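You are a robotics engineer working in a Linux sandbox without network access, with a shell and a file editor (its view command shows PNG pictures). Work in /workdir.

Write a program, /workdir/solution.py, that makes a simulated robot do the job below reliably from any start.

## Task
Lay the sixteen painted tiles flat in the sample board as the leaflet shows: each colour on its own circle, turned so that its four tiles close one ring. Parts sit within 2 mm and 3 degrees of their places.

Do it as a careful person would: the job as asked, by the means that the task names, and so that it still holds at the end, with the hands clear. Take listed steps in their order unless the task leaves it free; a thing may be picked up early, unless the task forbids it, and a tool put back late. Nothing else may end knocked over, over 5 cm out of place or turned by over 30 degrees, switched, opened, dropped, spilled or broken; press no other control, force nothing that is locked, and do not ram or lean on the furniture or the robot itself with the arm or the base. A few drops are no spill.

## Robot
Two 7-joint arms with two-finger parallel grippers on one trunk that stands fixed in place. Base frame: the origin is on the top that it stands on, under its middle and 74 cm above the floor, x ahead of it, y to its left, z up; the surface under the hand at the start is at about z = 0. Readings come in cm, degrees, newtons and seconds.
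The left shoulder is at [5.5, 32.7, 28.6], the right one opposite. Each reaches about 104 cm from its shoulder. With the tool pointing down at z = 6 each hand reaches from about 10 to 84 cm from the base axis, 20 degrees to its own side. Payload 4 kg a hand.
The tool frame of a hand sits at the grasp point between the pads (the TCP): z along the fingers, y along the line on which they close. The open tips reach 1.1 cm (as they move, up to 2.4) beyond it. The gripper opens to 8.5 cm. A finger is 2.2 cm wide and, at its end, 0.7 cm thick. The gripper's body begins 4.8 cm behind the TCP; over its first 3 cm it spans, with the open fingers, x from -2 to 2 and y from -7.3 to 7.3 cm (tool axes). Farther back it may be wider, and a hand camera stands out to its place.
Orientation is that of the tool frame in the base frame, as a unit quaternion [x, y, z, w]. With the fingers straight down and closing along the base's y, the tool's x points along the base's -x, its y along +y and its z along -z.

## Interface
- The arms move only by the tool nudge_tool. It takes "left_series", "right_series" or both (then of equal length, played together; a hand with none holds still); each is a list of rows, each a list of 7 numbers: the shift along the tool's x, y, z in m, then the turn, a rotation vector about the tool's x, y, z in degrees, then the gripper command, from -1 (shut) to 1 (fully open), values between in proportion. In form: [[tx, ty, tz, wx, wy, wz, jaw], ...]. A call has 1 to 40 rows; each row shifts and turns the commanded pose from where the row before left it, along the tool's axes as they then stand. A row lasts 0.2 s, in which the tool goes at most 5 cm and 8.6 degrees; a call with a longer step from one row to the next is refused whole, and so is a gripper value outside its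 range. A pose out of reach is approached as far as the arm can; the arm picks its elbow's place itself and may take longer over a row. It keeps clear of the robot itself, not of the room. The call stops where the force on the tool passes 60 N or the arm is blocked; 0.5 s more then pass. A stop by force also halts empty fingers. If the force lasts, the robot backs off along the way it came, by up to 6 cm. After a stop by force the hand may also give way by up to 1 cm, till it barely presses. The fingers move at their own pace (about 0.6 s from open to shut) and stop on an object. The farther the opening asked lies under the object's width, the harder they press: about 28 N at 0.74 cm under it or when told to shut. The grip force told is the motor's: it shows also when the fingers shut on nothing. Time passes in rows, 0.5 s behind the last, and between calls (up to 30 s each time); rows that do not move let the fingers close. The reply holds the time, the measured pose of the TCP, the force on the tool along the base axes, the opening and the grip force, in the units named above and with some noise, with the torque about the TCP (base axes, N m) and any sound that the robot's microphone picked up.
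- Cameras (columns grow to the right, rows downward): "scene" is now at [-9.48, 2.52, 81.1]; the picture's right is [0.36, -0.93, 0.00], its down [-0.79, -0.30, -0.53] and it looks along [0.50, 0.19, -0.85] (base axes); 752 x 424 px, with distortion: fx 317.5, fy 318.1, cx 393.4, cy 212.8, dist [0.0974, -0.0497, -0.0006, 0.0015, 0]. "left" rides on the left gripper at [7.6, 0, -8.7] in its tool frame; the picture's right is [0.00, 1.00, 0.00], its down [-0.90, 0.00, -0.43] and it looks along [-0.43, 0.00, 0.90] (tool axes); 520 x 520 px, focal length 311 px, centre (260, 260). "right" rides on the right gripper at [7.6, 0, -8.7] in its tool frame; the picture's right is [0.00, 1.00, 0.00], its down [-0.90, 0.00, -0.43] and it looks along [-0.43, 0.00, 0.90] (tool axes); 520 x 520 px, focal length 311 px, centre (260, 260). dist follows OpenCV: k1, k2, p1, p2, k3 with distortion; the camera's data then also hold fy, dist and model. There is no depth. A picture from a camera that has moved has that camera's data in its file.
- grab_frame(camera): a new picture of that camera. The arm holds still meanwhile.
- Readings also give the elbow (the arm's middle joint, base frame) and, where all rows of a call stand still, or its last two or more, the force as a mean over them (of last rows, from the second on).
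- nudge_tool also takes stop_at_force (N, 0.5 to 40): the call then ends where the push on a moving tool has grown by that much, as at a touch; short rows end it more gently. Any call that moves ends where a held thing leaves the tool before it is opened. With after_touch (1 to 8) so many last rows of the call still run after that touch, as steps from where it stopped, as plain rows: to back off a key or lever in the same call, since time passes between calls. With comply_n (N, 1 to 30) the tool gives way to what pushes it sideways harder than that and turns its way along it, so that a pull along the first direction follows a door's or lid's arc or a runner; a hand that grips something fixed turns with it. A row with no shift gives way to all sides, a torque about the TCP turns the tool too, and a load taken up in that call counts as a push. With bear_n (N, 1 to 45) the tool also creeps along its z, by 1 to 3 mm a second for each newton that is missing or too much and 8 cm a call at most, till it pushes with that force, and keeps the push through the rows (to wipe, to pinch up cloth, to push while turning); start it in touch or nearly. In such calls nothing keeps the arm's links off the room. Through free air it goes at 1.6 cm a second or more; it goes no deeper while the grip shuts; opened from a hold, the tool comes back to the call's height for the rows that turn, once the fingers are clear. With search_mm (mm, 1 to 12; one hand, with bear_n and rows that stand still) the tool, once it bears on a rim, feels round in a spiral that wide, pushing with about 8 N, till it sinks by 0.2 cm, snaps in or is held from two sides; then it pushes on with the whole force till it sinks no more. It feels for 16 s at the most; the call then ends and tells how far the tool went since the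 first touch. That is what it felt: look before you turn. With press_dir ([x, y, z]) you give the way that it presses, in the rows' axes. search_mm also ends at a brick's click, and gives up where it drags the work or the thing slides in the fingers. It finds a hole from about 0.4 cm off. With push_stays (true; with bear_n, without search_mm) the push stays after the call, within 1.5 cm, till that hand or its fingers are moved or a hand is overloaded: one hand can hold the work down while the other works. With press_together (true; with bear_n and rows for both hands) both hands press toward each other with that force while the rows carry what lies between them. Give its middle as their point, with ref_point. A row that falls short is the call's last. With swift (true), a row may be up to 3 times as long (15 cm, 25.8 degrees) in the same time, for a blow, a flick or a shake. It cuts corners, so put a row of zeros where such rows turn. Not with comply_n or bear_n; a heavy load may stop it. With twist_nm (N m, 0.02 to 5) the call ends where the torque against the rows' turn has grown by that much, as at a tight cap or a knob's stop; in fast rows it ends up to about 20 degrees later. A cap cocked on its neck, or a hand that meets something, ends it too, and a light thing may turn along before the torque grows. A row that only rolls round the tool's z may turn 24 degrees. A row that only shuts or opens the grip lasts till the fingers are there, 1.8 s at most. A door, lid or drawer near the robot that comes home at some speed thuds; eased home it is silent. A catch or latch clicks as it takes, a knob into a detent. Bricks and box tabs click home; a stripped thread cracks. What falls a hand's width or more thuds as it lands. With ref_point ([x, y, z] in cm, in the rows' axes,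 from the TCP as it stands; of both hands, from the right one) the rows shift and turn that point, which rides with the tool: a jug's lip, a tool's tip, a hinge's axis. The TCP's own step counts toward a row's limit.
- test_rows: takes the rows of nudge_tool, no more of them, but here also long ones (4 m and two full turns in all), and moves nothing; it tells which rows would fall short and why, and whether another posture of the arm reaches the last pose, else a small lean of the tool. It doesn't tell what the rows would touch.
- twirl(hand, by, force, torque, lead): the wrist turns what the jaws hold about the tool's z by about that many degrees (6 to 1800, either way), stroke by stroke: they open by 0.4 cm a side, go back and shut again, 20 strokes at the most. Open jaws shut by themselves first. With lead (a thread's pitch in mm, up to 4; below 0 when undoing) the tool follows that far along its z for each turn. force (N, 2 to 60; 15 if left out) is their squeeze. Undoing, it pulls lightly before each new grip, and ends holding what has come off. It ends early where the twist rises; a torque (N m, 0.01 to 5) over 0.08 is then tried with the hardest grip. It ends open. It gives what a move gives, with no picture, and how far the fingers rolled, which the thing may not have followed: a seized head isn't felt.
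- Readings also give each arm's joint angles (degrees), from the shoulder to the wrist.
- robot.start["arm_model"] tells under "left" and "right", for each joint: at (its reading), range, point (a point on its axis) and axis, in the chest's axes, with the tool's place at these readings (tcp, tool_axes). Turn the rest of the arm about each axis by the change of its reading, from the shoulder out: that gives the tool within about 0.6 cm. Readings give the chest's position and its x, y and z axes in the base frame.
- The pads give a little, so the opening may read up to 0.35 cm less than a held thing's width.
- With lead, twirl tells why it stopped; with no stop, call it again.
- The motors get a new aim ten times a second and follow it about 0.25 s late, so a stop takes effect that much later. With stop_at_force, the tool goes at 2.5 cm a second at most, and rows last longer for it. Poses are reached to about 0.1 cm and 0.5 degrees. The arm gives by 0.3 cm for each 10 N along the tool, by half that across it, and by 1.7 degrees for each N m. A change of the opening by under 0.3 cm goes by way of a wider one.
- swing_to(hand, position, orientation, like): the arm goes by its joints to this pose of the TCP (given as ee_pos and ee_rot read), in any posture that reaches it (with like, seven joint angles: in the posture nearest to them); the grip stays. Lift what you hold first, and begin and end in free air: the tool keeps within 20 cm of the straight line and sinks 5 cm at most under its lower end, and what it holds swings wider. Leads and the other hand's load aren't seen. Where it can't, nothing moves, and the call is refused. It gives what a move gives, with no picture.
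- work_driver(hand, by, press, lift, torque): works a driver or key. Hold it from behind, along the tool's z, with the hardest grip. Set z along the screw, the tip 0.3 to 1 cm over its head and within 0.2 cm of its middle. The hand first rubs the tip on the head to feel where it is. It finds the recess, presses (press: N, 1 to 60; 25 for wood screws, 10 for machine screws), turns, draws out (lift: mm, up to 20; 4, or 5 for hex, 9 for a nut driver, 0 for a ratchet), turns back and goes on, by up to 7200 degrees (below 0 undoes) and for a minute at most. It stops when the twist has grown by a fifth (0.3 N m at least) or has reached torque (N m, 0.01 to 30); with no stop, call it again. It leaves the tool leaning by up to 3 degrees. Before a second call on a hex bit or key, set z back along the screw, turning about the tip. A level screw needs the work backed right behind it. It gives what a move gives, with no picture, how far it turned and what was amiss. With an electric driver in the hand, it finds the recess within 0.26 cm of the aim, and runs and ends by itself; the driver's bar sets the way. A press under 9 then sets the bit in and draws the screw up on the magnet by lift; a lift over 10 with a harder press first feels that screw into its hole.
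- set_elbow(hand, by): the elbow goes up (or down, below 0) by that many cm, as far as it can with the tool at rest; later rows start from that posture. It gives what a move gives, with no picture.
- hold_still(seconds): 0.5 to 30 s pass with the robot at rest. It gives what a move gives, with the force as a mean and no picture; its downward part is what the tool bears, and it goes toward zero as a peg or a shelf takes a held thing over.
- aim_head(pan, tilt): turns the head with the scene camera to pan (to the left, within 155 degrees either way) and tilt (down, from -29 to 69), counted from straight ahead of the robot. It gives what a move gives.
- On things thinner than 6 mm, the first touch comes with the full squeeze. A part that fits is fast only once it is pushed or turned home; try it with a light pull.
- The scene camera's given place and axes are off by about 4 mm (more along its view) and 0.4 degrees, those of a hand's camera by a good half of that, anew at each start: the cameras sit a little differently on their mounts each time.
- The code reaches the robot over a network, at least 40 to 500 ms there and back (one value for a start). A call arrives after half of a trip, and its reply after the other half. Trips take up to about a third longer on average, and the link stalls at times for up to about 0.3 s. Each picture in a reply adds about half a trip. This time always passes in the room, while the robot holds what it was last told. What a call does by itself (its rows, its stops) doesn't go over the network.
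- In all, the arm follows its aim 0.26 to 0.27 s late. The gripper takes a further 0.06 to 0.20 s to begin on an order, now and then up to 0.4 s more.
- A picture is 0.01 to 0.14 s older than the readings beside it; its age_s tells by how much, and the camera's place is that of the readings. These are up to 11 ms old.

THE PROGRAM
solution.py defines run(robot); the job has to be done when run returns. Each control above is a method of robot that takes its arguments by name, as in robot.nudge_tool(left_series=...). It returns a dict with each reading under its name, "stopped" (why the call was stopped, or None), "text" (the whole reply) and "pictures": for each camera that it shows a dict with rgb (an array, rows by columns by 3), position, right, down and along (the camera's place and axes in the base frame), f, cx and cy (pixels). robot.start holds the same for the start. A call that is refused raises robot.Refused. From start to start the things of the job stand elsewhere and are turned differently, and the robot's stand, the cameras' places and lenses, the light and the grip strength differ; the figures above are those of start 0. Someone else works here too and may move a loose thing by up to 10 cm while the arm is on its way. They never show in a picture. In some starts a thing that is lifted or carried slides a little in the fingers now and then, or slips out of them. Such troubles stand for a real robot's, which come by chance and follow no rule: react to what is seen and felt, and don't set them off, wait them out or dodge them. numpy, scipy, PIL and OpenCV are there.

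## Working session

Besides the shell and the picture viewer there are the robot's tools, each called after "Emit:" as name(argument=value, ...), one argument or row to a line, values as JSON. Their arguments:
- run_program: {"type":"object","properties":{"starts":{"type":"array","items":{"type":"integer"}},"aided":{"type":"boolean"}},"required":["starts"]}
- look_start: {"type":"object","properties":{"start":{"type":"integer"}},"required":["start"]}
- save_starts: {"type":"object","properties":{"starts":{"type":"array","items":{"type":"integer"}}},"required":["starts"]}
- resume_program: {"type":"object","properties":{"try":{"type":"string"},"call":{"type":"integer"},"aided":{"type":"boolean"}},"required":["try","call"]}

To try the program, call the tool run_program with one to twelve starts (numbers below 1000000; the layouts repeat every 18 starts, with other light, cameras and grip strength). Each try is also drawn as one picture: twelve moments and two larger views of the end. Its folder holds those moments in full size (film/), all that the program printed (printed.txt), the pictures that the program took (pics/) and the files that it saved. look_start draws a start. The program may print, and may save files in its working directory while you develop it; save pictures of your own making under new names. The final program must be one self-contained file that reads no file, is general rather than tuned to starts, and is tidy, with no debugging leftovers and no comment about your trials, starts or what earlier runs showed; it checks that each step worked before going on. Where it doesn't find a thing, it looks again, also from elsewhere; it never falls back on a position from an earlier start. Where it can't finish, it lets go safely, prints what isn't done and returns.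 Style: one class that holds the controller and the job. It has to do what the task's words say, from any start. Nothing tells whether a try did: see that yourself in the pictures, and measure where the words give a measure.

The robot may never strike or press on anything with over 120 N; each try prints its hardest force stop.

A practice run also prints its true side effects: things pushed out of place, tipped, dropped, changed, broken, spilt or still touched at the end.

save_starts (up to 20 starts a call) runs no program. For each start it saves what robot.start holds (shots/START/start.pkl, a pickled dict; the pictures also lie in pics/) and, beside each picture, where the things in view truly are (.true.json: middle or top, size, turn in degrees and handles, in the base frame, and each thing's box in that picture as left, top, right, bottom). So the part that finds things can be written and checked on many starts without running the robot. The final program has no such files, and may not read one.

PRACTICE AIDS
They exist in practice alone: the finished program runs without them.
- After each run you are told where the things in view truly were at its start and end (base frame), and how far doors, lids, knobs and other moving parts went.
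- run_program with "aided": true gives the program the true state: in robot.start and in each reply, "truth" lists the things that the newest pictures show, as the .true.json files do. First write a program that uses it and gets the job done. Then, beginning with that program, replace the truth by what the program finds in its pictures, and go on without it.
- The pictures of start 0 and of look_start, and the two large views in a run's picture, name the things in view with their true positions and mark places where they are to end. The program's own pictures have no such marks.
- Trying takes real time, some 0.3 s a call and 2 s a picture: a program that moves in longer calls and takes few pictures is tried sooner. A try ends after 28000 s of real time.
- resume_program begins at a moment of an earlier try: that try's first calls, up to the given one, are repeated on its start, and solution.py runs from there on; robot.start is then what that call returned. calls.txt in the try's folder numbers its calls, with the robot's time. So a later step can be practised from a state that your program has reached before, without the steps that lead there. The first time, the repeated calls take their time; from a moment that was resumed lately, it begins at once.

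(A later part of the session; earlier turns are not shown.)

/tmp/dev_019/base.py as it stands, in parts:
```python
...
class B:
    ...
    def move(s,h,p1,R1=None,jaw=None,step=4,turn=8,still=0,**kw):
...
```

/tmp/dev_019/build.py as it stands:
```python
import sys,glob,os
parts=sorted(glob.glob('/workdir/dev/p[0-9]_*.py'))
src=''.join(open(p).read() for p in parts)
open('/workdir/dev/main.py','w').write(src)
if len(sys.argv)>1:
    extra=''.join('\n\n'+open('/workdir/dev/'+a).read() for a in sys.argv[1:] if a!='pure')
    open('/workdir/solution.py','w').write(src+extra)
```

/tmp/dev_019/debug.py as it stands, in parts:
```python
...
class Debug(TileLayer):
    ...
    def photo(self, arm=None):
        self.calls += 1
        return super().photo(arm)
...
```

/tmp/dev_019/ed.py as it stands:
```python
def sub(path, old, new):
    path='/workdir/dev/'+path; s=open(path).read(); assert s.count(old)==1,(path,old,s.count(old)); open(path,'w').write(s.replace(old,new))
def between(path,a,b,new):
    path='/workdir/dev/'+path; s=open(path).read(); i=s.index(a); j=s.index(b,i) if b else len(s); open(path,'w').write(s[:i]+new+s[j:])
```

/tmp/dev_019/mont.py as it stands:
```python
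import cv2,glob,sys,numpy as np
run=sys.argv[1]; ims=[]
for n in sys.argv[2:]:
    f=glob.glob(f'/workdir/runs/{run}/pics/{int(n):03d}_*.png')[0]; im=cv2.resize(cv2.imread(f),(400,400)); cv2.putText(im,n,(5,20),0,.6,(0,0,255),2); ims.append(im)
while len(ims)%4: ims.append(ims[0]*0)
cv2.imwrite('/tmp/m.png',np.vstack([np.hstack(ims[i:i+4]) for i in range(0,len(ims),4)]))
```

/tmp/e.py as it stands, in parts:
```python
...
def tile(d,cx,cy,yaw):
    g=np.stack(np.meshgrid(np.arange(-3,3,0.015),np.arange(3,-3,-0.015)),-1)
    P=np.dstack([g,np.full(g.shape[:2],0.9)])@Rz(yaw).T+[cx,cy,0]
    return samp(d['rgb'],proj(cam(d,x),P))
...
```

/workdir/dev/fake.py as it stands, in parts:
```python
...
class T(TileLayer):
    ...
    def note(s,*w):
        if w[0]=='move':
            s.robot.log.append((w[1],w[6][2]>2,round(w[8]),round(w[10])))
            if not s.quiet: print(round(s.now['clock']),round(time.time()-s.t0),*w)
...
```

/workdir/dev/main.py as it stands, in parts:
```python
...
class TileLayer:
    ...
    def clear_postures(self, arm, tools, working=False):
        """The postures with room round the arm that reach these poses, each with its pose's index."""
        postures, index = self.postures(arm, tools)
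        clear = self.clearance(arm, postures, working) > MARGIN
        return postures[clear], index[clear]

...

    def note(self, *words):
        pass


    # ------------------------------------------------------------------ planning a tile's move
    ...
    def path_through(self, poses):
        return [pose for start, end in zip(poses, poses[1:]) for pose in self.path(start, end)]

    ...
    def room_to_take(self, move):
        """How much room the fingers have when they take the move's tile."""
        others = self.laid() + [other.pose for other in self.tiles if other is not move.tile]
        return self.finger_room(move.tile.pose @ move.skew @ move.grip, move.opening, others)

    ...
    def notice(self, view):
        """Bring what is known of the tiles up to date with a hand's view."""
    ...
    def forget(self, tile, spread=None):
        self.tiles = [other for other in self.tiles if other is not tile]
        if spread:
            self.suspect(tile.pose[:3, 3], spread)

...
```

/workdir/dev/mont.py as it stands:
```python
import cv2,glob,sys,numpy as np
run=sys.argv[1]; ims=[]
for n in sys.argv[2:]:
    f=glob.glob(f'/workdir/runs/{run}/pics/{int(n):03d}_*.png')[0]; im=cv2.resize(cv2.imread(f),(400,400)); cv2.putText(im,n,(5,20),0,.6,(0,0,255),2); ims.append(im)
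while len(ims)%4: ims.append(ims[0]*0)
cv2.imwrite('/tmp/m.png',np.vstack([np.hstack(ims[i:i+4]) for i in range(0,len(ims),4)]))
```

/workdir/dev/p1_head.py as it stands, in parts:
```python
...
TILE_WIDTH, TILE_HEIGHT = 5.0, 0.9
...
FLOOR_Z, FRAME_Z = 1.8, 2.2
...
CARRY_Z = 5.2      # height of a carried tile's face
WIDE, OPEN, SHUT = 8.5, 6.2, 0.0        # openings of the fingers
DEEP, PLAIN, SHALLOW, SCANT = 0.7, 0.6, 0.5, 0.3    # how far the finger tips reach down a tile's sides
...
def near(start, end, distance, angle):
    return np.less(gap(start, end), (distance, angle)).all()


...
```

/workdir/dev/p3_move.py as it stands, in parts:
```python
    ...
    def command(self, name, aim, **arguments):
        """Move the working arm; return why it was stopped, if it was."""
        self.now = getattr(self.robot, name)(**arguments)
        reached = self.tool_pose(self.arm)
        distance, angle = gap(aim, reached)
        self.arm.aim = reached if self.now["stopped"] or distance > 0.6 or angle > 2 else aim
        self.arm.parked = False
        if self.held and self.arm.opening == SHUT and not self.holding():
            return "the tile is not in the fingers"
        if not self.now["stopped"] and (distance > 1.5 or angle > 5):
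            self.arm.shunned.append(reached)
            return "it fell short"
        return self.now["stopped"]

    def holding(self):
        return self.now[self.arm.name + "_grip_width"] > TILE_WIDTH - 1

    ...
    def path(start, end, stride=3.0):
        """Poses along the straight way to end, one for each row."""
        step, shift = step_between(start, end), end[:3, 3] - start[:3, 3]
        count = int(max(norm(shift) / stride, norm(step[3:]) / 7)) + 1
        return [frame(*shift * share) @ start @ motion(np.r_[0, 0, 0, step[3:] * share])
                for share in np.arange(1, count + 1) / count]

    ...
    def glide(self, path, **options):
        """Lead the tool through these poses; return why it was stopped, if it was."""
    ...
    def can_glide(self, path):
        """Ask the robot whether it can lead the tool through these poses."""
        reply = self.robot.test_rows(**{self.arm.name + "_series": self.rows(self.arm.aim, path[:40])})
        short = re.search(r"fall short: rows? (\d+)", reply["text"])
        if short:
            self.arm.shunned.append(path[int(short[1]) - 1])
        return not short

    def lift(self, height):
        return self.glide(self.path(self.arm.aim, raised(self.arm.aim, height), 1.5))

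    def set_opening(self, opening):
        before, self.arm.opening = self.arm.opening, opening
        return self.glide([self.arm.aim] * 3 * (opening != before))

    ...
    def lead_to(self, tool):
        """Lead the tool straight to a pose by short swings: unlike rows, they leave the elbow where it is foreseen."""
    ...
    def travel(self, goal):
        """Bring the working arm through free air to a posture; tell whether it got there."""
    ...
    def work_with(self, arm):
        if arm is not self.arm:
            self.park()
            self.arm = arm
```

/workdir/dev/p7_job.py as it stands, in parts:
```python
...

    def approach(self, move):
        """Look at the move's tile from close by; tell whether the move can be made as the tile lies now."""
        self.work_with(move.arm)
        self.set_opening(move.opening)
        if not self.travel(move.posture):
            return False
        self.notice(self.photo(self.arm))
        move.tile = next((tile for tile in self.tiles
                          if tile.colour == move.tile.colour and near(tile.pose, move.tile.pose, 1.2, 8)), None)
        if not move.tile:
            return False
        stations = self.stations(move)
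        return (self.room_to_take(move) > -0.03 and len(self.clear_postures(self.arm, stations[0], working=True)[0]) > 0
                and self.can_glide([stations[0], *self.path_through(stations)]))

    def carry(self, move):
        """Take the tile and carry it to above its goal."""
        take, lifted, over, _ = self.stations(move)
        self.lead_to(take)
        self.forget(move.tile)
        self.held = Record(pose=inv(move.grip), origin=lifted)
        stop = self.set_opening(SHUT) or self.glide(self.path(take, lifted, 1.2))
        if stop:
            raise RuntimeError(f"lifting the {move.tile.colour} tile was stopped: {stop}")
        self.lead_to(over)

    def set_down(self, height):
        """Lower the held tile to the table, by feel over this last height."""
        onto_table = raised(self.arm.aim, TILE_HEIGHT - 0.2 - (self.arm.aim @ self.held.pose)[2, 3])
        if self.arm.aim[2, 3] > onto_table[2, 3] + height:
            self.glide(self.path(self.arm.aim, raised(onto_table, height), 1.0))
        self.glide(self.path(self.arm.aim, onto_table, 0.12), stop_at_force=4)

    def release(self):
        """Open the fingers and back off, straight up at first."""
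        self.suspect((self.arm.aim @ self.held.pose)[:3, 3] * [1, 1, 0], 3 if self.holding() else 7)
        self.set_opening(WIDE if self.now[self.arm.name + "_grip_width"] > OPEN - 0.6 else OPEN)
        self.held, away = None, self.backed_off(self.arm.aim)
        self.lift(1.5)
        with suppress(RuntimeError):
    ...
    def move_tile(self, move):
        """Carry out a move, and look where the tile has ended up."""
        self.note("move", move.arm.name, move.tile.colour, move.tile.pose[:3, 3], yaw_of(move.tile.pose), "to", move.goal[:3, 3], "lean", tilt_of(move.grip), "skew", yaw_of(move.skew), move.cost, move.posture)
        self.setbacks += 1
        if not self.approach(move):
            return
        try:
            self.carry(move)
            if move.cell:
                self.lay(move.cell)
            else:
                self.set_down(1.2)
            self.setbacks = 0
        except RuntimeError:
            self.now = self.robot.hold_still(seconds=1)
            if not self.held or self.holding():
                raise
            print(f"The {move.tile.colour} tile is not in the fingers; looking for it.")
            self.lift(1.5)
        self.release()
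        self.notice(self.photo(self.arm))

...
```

```bash
cd /workdir; grep -n -A14 'def step_to' /tmp/dev_019/p3_move.py; grep -n -A22 'def lay(' /tmp/dev_019/p7_job.py | cut -c1-200; cat runs/020_start44/printed.txt | head; python3 dev/mont.py 020_start44 54 57 2>&1 | tail -1
```

```text
78:    def step_to(self, tool):
79-        """Go a short way, if possible by a swing, which ends more exactly than rows do."""
80-        posture = self.converge(self.arm, self.posture(self.arm)[None], tool, 4)[0][0]
81-        if not self.swing(tool, posture) and (stop := self.glide(self.path(self.arm.aim, tool, 0.5) + [tool] * 2)):
82-            raise RuntimeError(f"the {self.arm.name} arm was stopped: {stop}")
83-
84-    def swing_straight(self, goal, splits=4):
85-        """Swing to a posture, in halves where one swing strays or is refused; tell whether it got there."""
86-        course = np.linspace(self.posture(self.arm), goal, 21)
87-        tools = self.tools(self.arm, course)
88-        places = tools[:, :3, 3]
89-        stray = norm(places - np.linspace(places[0], places[-1], 21), axis=1).max()
90-        if stray < 15 and places[:, 2].min() > places[[0, -1], 2].min() - 3 and self.swing(tools[-1], goal):
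91-            return abs(self.posture(self.arm) - goal).max() < 15
92-        if splits:
51:    def lay(self, cell):
52-        """Set the held tile into the cell, going by a picture that shows them both."""
53-        view = self.photo(self.arm)
54-        self.check_board(view)
55-        tile = self.fit_tile(view, view.tool @ self.held.pose, view.open)
56-        if not tile:
57-            raise RuntimeError("the tile in the fingers is not to be made out")
58-        self.note("in hand", step_between(self.held.pose, inv(view.tool) @ tile.pose), tile.match, self.now[self.arm.name + "_grip_width"])
59-        self.held.pose = inv(view.tool) @ tile.pose
60-        seated = self.board @ cell.pose @ inv(self.held.pose)
61-        height = max(0.06, 0.08 - self.finger_room(seated, OPEN, self.laid()))
62-        self.step_to(raised(seated, max(height, FRAME_Z - FLOOR_Z) + 0.2))
63-        self.note("poised", step_between(self.board @ cell.pose, self.tool_pose(self.arm) @ self.held.pose))
64-        self.step_to(raised(seated, height))
65-        self.note("lowered", height, step_between(self.board @ cell.pose, self.tool_pose(self.arm) @ self.held.pose), self.now[self.arm.name + "_contact_force"])
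66-
67-    def press_home(self, tile):
68-        """Look closely at a tile that lies askew in its cell, and slide it in under the finger tips."""
69-        cell, reach = self.cell_under(tile), frame(z=-TIP_REACH[1][0])
70-        cell.presses += 1
71-        self.work_with(self.layer)
72-        self.set_opening(OPEN)
73-        view = self.look_from(self.arm, [frame(*tile.pose[:3, 3] + [0, 0, 6.5], yaw_of(self.board) + yaw) @ DOWN @ reach
The orange tile is not in the fingers; looking for it.
All sixteen tiles are laid.
16 laid 1262 s real 156 s cpu
```

```bash
cd /workdir; sed -n 256,272p runs/020_start28/log.txt | cut -c1-330; echo; sed -n 76,92p runs/020_start33/log.txt | cut -c1-330; for s in 017_start8 019_start28 019_start33; do echo $s; grep -c "not in the fingers" runs/$s/printed.txt; done
```

```text
496s/808r/113c #216 tiles 7 laid 9 [[green [38.19 -6.9   2.68] -179.174 0.965]]
496s/812r/114c #217 leaflet score 0.961 1.111 [50.5 19.5  0. ] 0.000
496s/813r/114c #217 move right green [ 71.89 -23.14   0.9 ] -164.708 to [38.18 -1.54  2.7 ] lean 0.000 skew 0.000 12.578 [ 27.53  69.12  65.09  47.75 -58.05  87.04  30.01]
504s/817r/114c #218    swing_to right [ 71.89 -23.14   9.92] err [-0.02  0.05  0.02  0.13 -0.1   0.  ] dq 4.388 dt 8.000 None None 6.130 [ 26.  68.  61.  47. -54.  86.  29.] room 4.468
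504s/821r/115c #219 tiles 7 laid 9 [[green [ 71.85 -23.12   0.9 ] -164.707 0.983] [grey [ 80.01 -16.32   0.9 ] 161.589 0.974]]
508s/824r/115c #221    swing_to right [ 71.85 -23.12   2.42] err [ 0.09  0.05 -0.3  -0.13  0.1   0.12] dq 3.314 dt 3.500 None None 6.210 [ 27.  72.  56.  51. -54.  77.  30.] room 4.558
510s/827r/115c #222    nudge_tool right [ 71.85 -23.12   2.42] err [ 0.28 -0.03 -0.85 -0.21  0.67  0.01] dq 0 dt 1.900 the tile is not in the fingers None 0.000 [ 27.  71.  56.  52. -53.  77.  30.] room 4.580
513s/831r/115c #223    nudge_tool right [ 72.11 -23.02   4.77] err [-0.24  0.05  1.14 -0.14 -0.71  0.11] dq 0 dt 1.500 the tile is not in the fingers stopped in row 1 (right hand): the held thing left the tool; the commanded pose is now the measured one 0.000 [ 27.  71.  56.  51. -53.  78.  30.] room 4.544
515s/833r/115c #224    nudge_tool right [ 71.91 -23.13   3.63] err [ 0.01 -0.02 -0.04  0.   -0.   -0.  ] dq 0 dt 1.900 None None 6.230 [ 27.  71.  56.  51. -53.  78.  30.] room 4.544
516s/835r/115c #225    nudge_tool right [ 71.91 -23.13   5.13] err [-0.02 -0.03 -0.15 -0.02  0.11  0.  ] dq 0 dt 1.300 None None 6.230 [ 27.  70.  56.  51. -52.  79.  29.] room 4.518
518s/837r/115c #226    swing_to right [ 71.91 -23.11  11.13] err [ 0.07 -0.01  0.01  0.   -0.   -0.  ] dq 3.124 dt 1.400 None None 6.230 [ 25.  65.  54.  46. -47.  84.  26.] room 4.260
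518s/839r/116c #227 tiles 7 laid 9 [[green [ 75.18 -24.48   0.9 ] -166.911 0.979] [grey [ 80.   -16.33   0.9 ] 161.588 0.974]]
518s/843r/117c #228 leaflet score 0.957 1.107 [50.5 19.5  0. ] 0.000
518s/844r/118c #228 move right green [ 75.18 -24.48   0.9 ] -166.911 to [38.18 -1.54  2.7 ] lean 0.000 skew 0.000 9.505 [ 20.24  72.28  63.08  33.26 -58.15  91.03  22.13]
523s/847r/118c #229    swing_to right [ 75.18 -24.48   9.92] err [ 0.01  0.04 -0.01 -0.13  0.1  -0.12] dq 3.875 dt 5.500 None None 6.230 [ 20.  72.  59.  33. -54.  90.  22.] room 3.784
523s/850r/118c #230 tiles 7 laid 9 [[green [ 75.18 -24.47   0.9 ] -166.916 0.982] [grey [ 80.   -16.31   0.9 ] 161.592 0.968]]
526s/853r/118c #232    swing_to right [ 75.18 -24.47   2.42] err [ 0.03 -0.05 -0.02 -0.13  0.1  -0.13] dq 3.802 dt 3.400 None None 6.230 [ 20.  75.  54.  38. -53.  81.  23.] room 3.915

178s/354r/66c #64 tiles 14 laid 2 [[orange [34.26 20.83  2.7 ] -6.171 0.945]]
178s/362r/68c #65 leaflet score 0.372 0.750 [45.5  4.5  0. ] 249.000
178s/362r/69c #65 move right orange [ 44.75 -20.21   0.9 ] 94.598 to [29.03 21.42  2.7 ] lean 0.000 skew 0.000 8.482 [ 37.93  31.36  27.98 111.67 -21.37  42.06   7.26]
187s/367r/69c #66    swing_to right [ 44.75 -20.21   9.92] err [ 0.01  0.05 -0.04  0.34  0.13  0.01] dq 1.477 dt 9.200 None None 6.280 [ 37.  31.  26. 112. -21.  42.   7.] room 7.484
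187s/372r/71c #67 tiles 14 laid 2 [[grey [45.81 -9.32  0.9 ] -3.764 0.974] [orange [ 44.78 -20.18   0.9 ] 94.551 0.969] [green [ 29.06 -19.01   0.9 ] 18.385 0.956]]
190s/376r/71c #69    swing_to right [ 44.78 -20.18   2.42] err [-0.   -0.03 -0.17  0.57  0.02 -0.15] dq 0.902 dt 3.400 None None 6.320 [ 32.  40.  20. 114. -26.  30.  12.] room 4.944
193s/380r/71c #70    nudge_tool right [ 44.78 -20.18   2.42] err [ 0.28  0.03 -0.86  0.22  0.35  0.31] dq 0 dt 2.400 the tile is not in the fingers None 0.000 [ 32.  39.  21. 114. -26.  31.  11.] room 5.647
195s/387r/71c #71    nudge_tool right [ 45.06 -20.19   4.78] err [-0.34 -0.12  1.01 -0.11 -0.12 -0.11] dq 0 dt 1.100 the tile is not in the fingers stopped in row 1 (right hand): the held thing left the tool; the commanded pose is now the measured one 0.000 [ 33.  38.  21. 114. -25.  32.  10.] room 6.164
197s/390r/71c #72    nudge_tool right [ 44.72 -20.09   3.77] err [ 0.02  0.   -0.01  0.    0.    0.  ] dq 0 dt 1.600 None None 6.240 [ 33.  38.  21. 114. -25.  32.  10.] room 6.164
198s/391r/71c #73    nudge_tool right [ 44.72 -20.09   5.27] err [-0.   -0.08 -0.04 -0.    0.11 -0.  ] dq 0 dt 1.000 None None 6.240 [ 34.  36.  22. 114. -24.  34.   9.] room 7.657
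199s/393r/71c #74    swing_to right [ 44.7  -20.1   11.27] err [ 0.02  0.04 -0.08  0.11  0.12  0.  ] dq 0.449 dt 1.300 None None 6.240 [ 37.  29.  26. 111. -19.  44.   4.] room 7.396
199s/398r/72c #75 tiles 14 laid 2 [[grey [45.81 -9.3   0.9 ] -3.771 0.973] [orange [ 43.09 -18.51   0.9 ] 93.253 0.971] [green [ 29.05 -19.     0.9 ] 18.382 0.960]]
199s/403r/74c #76 leaflet score 0.994 1.144 [50.5 15.5  0. ] 270.000
199s/404r/74c #76 move right orange [ 43.09 -18.51   0.9 ] 93.253 to [29.03 21.42  2.7 ] lean 0.000 skew 0.000 5.612 [ 41.69  30.51  28.65 113.54 -21.69  41.18   3.43]
204s/410r/74c #77    swing_to right [ 43.09 -18.51   9.92] err [ 0.01 -0.01  0.06  0.11  0.12 -0.07] dq 0.569 dt 4.800 None None 6.240 [ 42.  31.  29. 114. -22.  41.   4.] room 7.718
204s/413r/76c #78 tiles 14 laid 2 [[grey [45.8  -9.29  0.9 ] -3.758 0.976] [orange [ 43.08 -18.52   0.9 ] 93.250 0.970] [green [ 29.01 -19.01   0.9 ] 18.467 0.974]]
207s/417r/76c #80    swing_to right [ 43.08 -18.52   2.42] err [ 0.01  0.02  0.01  0.12 -0.11 -0.07] dq 0.535 dt 3.200 None None 6.240 [ 36.  39.  22. 116. -29.  29.  10.] room 4.823
017_start8
1
019_start28
0
019_start33
1
```

```bash
cd /workdir; grep -h "lowered" runs/020*/log.txt | sed 's/.*\] \[//; s/\]//' | python3 -c "
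import sys,numpy as np
a=np.array([[float(x) for x in l.replace(',',' ').split()] for l in sys.stdin]); print(a.shape, a.mean(0), a.std(0), a.min(0), a.max(0))"; cat dev/ed.py; sed -n 1,200p dev/fake.py
```

```text
(126, 3) [-0.01269841 -0.09047619 -0.34444444] [0.56904042 0.5613799  0.48787774] [-1.5 -3.  -1.5] [1.6 1.4 0.9]
def sub(path, old, new):
    path='/workdir/dev/'+path; s=open(path).read(); assert s.count(old)==1,(path,old,s.count(old)); open(path,'w').write(s.replace(old,new))
def between(path,a,b,new):
    path='/workdir/dev/'+path; s=open(path).read(); i=s.index(a); j=s.index(b,i) if b else len(s); open(path,'w').write(s[:i]+new+s[j:])
"""kinematic stand-in for planning tests: python3 dev/fake.py survey.pkl ..."""
from load import *
import copy
class Refused(Exception): pass
class Fake:
    Refused=Refused
    def __init__(s,d):
        s.start=d['start']; s.d=d; s.K=TileLayer(Record(start=s.start)); s.now=dict(s.start); s.tiles=copy.deepcopy(d['tiles']); s.held=None
        s.arms={a.name:a for a in s.K.arms}; s.cmd={n:a.aim for n,a in s.arms.items()}; s.log=[]
    def setq(s,h,q):
        T=s.K.tools(s.arms[h],q[None])[0]; s.now=dict(s.now); s.now[h+'_joint angles']=q; s.now[h+'_ee_pos']=T[:3,3]; s.now[h+'_ee_rot']=Rotation.from_matrix(T[:3,:3]).as_quat()
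        if s.held and s.held[0]==h: s.held[1].pose=T@s.held[2]
        return T
    def nudge_tool(s,left_series=None,right_series=None,stop_at_force=None):
        h='left' if left_series else 'right'; rows=left_series or right_series; assert len(rows)<=40
        for r in rows:
            assert norm(r[:3])<=0.05 and norm(r[3:6])<=8.6 and abs(r[6])<=1,r
            s.cmd[h]=s.cmd[h]@motion(np.array(r[:6])*[100,100,100,1,1,1])
            q=s.K.converge(s.arms[h],np.array(s.now[h+'_joint angles'])[None],s.cmd[h],4)[0][0]; T=s.setq(h,q)
            w=4.25*(r[6]+1)
            if w<4 and not s.held:
                for t in s.tiles:
                    if norm(t.pose[:3,3]-apply(T,[0,0,1.8]))<2.6:
                        rel=inv(T)@t.pose; a=np.degrees(np.arctan2(rel[1,0],rel[1,1])); rel=rel@frame(yaw=-((a+45)%90-45)); s.held=(h,t,rel)
            if w>5.2 and s.held and s.held[0]==h:
                t=s.held[1]; t.pose=frame(*t.pose[:2,3],2.7 if t.pose[2,3]>2 else .9,yaw_of(t.pose)); s.held=None
            s.now[h+'_grip_width']=4.85 if s.held and s.held[0]==h else w
        s.now['clock']+=0.2*len(rows)+0.8; return s.now
    def swing_to(s,hand,position,orientation,like):
        s.now['clock']+=1.2+abs(np.array(like)-s.now[hand+'_joint angles']).max()/15
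        s.cmd[hand]=s.setq(hand,np.array(like)); return s.now
    def test_rows(s,**k): return {'text':'every row is in reach'}
    def hold_still(s,seconds): return s.now
    def aim_head(s,pan,tilt): return s.now
    def grab_frame(s,camera):
        p=dict(s.start['pictures'][camera])
        if camera!='scene':
            C=s.K.tools(s.arms[camera],np.array(s.now[camera+'_joint angles'])[None])[0]@s.arms[camera].mount
            p.update(position=C[:3,3],right=C[:3,0],down=C[:3,1],along=C[:3,2])
        else:
            C=frame(-9.5,0,81,0,62)@np.array([[0,0,1,0],[-1,0,0,0],[0,-1,0,0],[0,0,0,1.]]); p.update(position=C[:3,3],right=C[:3,0],down=C[:3,1],along=C[:3,2])
        return {'pictures':{camera:p}}
class T(TileLayer):
    quiet=True
    def note(s,*w):
        if w[0]=='move':
            s.robot.log.append((w[1],w[6][2]>2,round(w[8]),round(w[10])))
            if not s.quiet: print(round(s.now['clock']),round(time.time()-s.t0),*w)
    def find_table(s,v): s.table=s.robot.d['table']
    def find_board_from_afar(s,v): return s.robot.d['board']
    def find_leaflet(s,v): s.leaflet=s.robot.d['leaflet']
    def table_share(s,v):
        m=np.ones(v.open.shape,np.uint8)
        for t in s.robot.tiles: s.hide(v,t.pose,lattice([-2.5,2.5],[-2.5,2.5],[0]),m)
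        return np.float32(m)
    def fit_board(s,views,board,reaches,arm=None): return s.robot.d['board'],1
    def read_circles(s,v): s.cells=[Record(colour=c.colour,pose=c.pose,filled=False,presses=0) for c in s.robot.d['cells']]
    def seen(s,v,t): return Record(pose=t.pose.copy(),colour=t.colour,match=1,grain=norm(t.pose[:3,3]-v.pose[:3,3])/311)
    def fit_tile(s,v,pose,mask,level=False):
        t=min(s.robot.tiles,key=lambda t:gap(t.pose,pose)[0]); return s.seen(v,t) if gap(t.pose,pose)[0]<1 else None
    def find_tiles(s,v):
        m=s.mask(v); return [s.seen(v,t) for t in s.robot.tiles if norm(t.pose[:3,3]-v.pose[:3,3])<48 and s.sample(v,m,apply(t.pose,s.ornament.points)).mean()>0.8 and not any(near(t.pose,p,.7,15) for p in s.laid())]
if __name__=='__main__':
    for p in [a for a in sys.argv[1:] if a!='-v']:
        R=Fake(pickle.load(open(p,'rb'))); L=T(R); L.quiet='-v' not in sys.argv; L.t0=time.time(); L.work()
        print(p,L.layer.name,len(L.laid()),'laid; sim',round(R.now['clock']),'cpu',round(time.time()-L.t0),'leans',[m[2] for m in R.log if m[1] and m[2]],'fetches',[(m[0],m[2],m[3]) for m in R.log if not m[1]],flush=True)
```

```bash
cd /workdir; cp -r dev /tmp/dev_020; python3 - <<'E'
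import sys; sys.path.insert(0,'/workdir/dev')
from ed import *
sub('p1_head.py','WIDE, OPEN, SHUT = 8.5, 6.2, 0.0        # openings of the fingers',
 'WIDE, OPEN, GRIP, SHUT = 8.5, 6.2, 4.0, 0.0         # openings of the fingers; GRIP gives a tile the full squeeze')
sub('p3_move.py','self.arm.opening == SHUT and not','self.arm.opening == GRIP and not')
sub('p3_move.py','"_grip_width"] > TILE_WIDTH - 1','"_grip_width"] > (GRIP + TILE_WIDTH) / 2')
between('p7_job.py','    def approach(self, move):','    def set_down(','''    def approach(self, move):
        """Look at the move's tile from close by; tell whether the move can be made as the tile lies now."""
        self.work_with(move.arm)
        self.set_opening(move.opening)
        if not self.travel(move.posture):
            return False
        self.notice(self.photo(self.arm))
        move.tile = next((tile for tile in self.tiles
                          if tile.colour == move.tile.colour and near(tile.pose, move.tile.pose, 1.2, 8)), None)
        if not move.tile:
            return False
        stations = self.stations(move)
        return (self.room_to_take(move) > -0.03 and len(self.clear_postures(self.arm, stations[0], working=True)[0]) > 0
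                and self.can_glide([stations[0], *self.path_through(stations)]))

    def straddle(self, move):
        """Bring the open fingers down round the tile; if they land on something, back off and look again."""
        above = self.arm.aim
        self.lead_to(self.stations(move)[0])
        self.note("straddle", self.now[self.arm.name + "_contact_force"])
        if self.now[self.arm.name + "_contact_force"][2] < 3.5 * self.setbacks:
            return True
        print(f"The fingers touched something at the {move.tile.colour} tile; looking again.")
        self.lift(1.5)
        self.lead_to(above)
        self.notice(self.photo(self.arm))
        return False

    def carry(self, move):
        """Grip the tile and carry it to above its goal."""
        take, lifted, over, _ = self.stations(move)
        self.forget(move.tile)
        self.held = Record(pose=inv(move.grip), origin=lifted)
        stop = self.set_opening(GRIP) or self.glide(self.path(take, lifted, 1.2))
        if stop:
            raise RuntimeError(f"lifting the {move.tile.colour} tile was stopped: {stop}")
        self.lead_to(over)

''')
sub('p7_job.py','''        if not self.approach(move):
            return
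''','''        if not (self.approach(move) and self.straddle(move)):
            return
''')
sub('p7_job.py','max(height, FRAME_Z - FLOOR_Z) + 0.2))','max(height, FRAME_Z - FLOOR_Z) + 0.4))')
sub('fake.py','if w<4 and','if w<4.5 and')
E
python3 dev/build.py debug.py; cd dev; OMP_NUM_THREADS=1 python3 fake.py ../lay/8.pkl & cd /workdir/dev; OMP_NUM_THREADS=1 python3 fake.py ../lay/3.pkl; wait
```

```text
All sixteen tiles are laid.
../lay/8.pkl right 16 laid; sim 669 cpu 20 leans [30, 30, 30, 15, 15, 30] fetches [('right', 45, 0), ('right', 45, 0)]
All sixteen tiles are laid.
../lay/3.pkl right 16 laid; sim 763 cpu 23 leans [15, 15, 15, 15] fetches [('right', 45, -14), ('left', 0, 0), ('left', 0, 0), ('right', 30, 0), ('right', 45, 0)]
```

```bash
cd /workdir; cat > dev/build.py <<'E'
import sys,glob,re
parts=sorted(glob.glob('/workdir/dev/p[0-9]_*.py'))
src=''.join(open(p).read() for p in parts)
open('/workdir/dev/main.py','w').write(src)
pure=re.sub(r'(?m)^ +self\.note\(.*\n','',src.replace('''
    def note(self, *words):
        pass
''',''))
assert 'note(' not in pure
open('/workdir/dev/pure.py','w').write(pure)
if 'pure' in sys.argv[1:]:
    open('/workdir/solution.py','w').write(pure)
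elif len(sys.argv)>1:
    open('/workdir/solution.py','w').write(src+''.join('\n\n'+open('/workdir/dev/'+a).read() for a in sys.argv[1:]))
E
python3 dev/build.py debug.py; wc dev/pure.py; awk 'length>120{print FILENAME": "FNR": "length": "$0}' dev/pure.py; python3 -m pyflakes dev/pure.py 2>&1 | head; python3 - <<'E'
import re,ast
s=open('/workdir/dev/pure.py').read(); t=ast.parse(s)
names=[n.name for n in ast.walk(t) if isinstance(n,ast.FunctionDef)]
for n in t.body:
    if isinstance(n,ast.Assign):
        names+=[x.id for x in ast.walk(n.targets[0]) if isinstance(x,ast.Name)]
    if isinstance(n,(ast.Import,ast.ImportFrom)): names+=[a.asname or a.name for a in n.names]
print([n for n in names if len(re.findall(r'\b'+n+r'\b',s))<2])
E
```

```text
 1390  8689 75473 dev/pure.py
dev/pure.py: 713: 121:                     add(pane + PANE_HALF * out + offset * along, out, [(0, paper), (0, FRAME_Z - 0.17), (0.12, FRAME_Z)])
dev/pure.py: 879: 123:                 if any(gap(guess, tile.pose)[0] < 3 for tile in found) or any(near(guess, pose, 0.9, 15) for pose in laid):
dev/pure.py: 1009: 123:             for taking, (rank, place), turn in product(self.takings(arm, tile, ways, DEEP), places, (0, 35, -35, 80, -80)):
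dev/pure.py: 1059: 126:         doubt = 0.002 + 0.03 * (1 - known) * (self.board_distance(points) > 0) + blurred(cv2.erode(other, np.ones((5, 5))), 1)
dev/pure.py: 1116: 128:         return close * np.interp(visible, (0.5, 0.9, 1), (0, 0.5, 0.97)) * np.where(self.board_distance(self.spots) < 4, 0.7, 1)
dev/pure.py: 1153: 124:         errors = norm(error[:2]) / 0.13, max(error[2] / 0.08, -error[2] / 0.16), norm(error[3:5]) / 1.6, abs(error[5]) / 1.8
python3.13: No module named pyflakes
['__init__']
```

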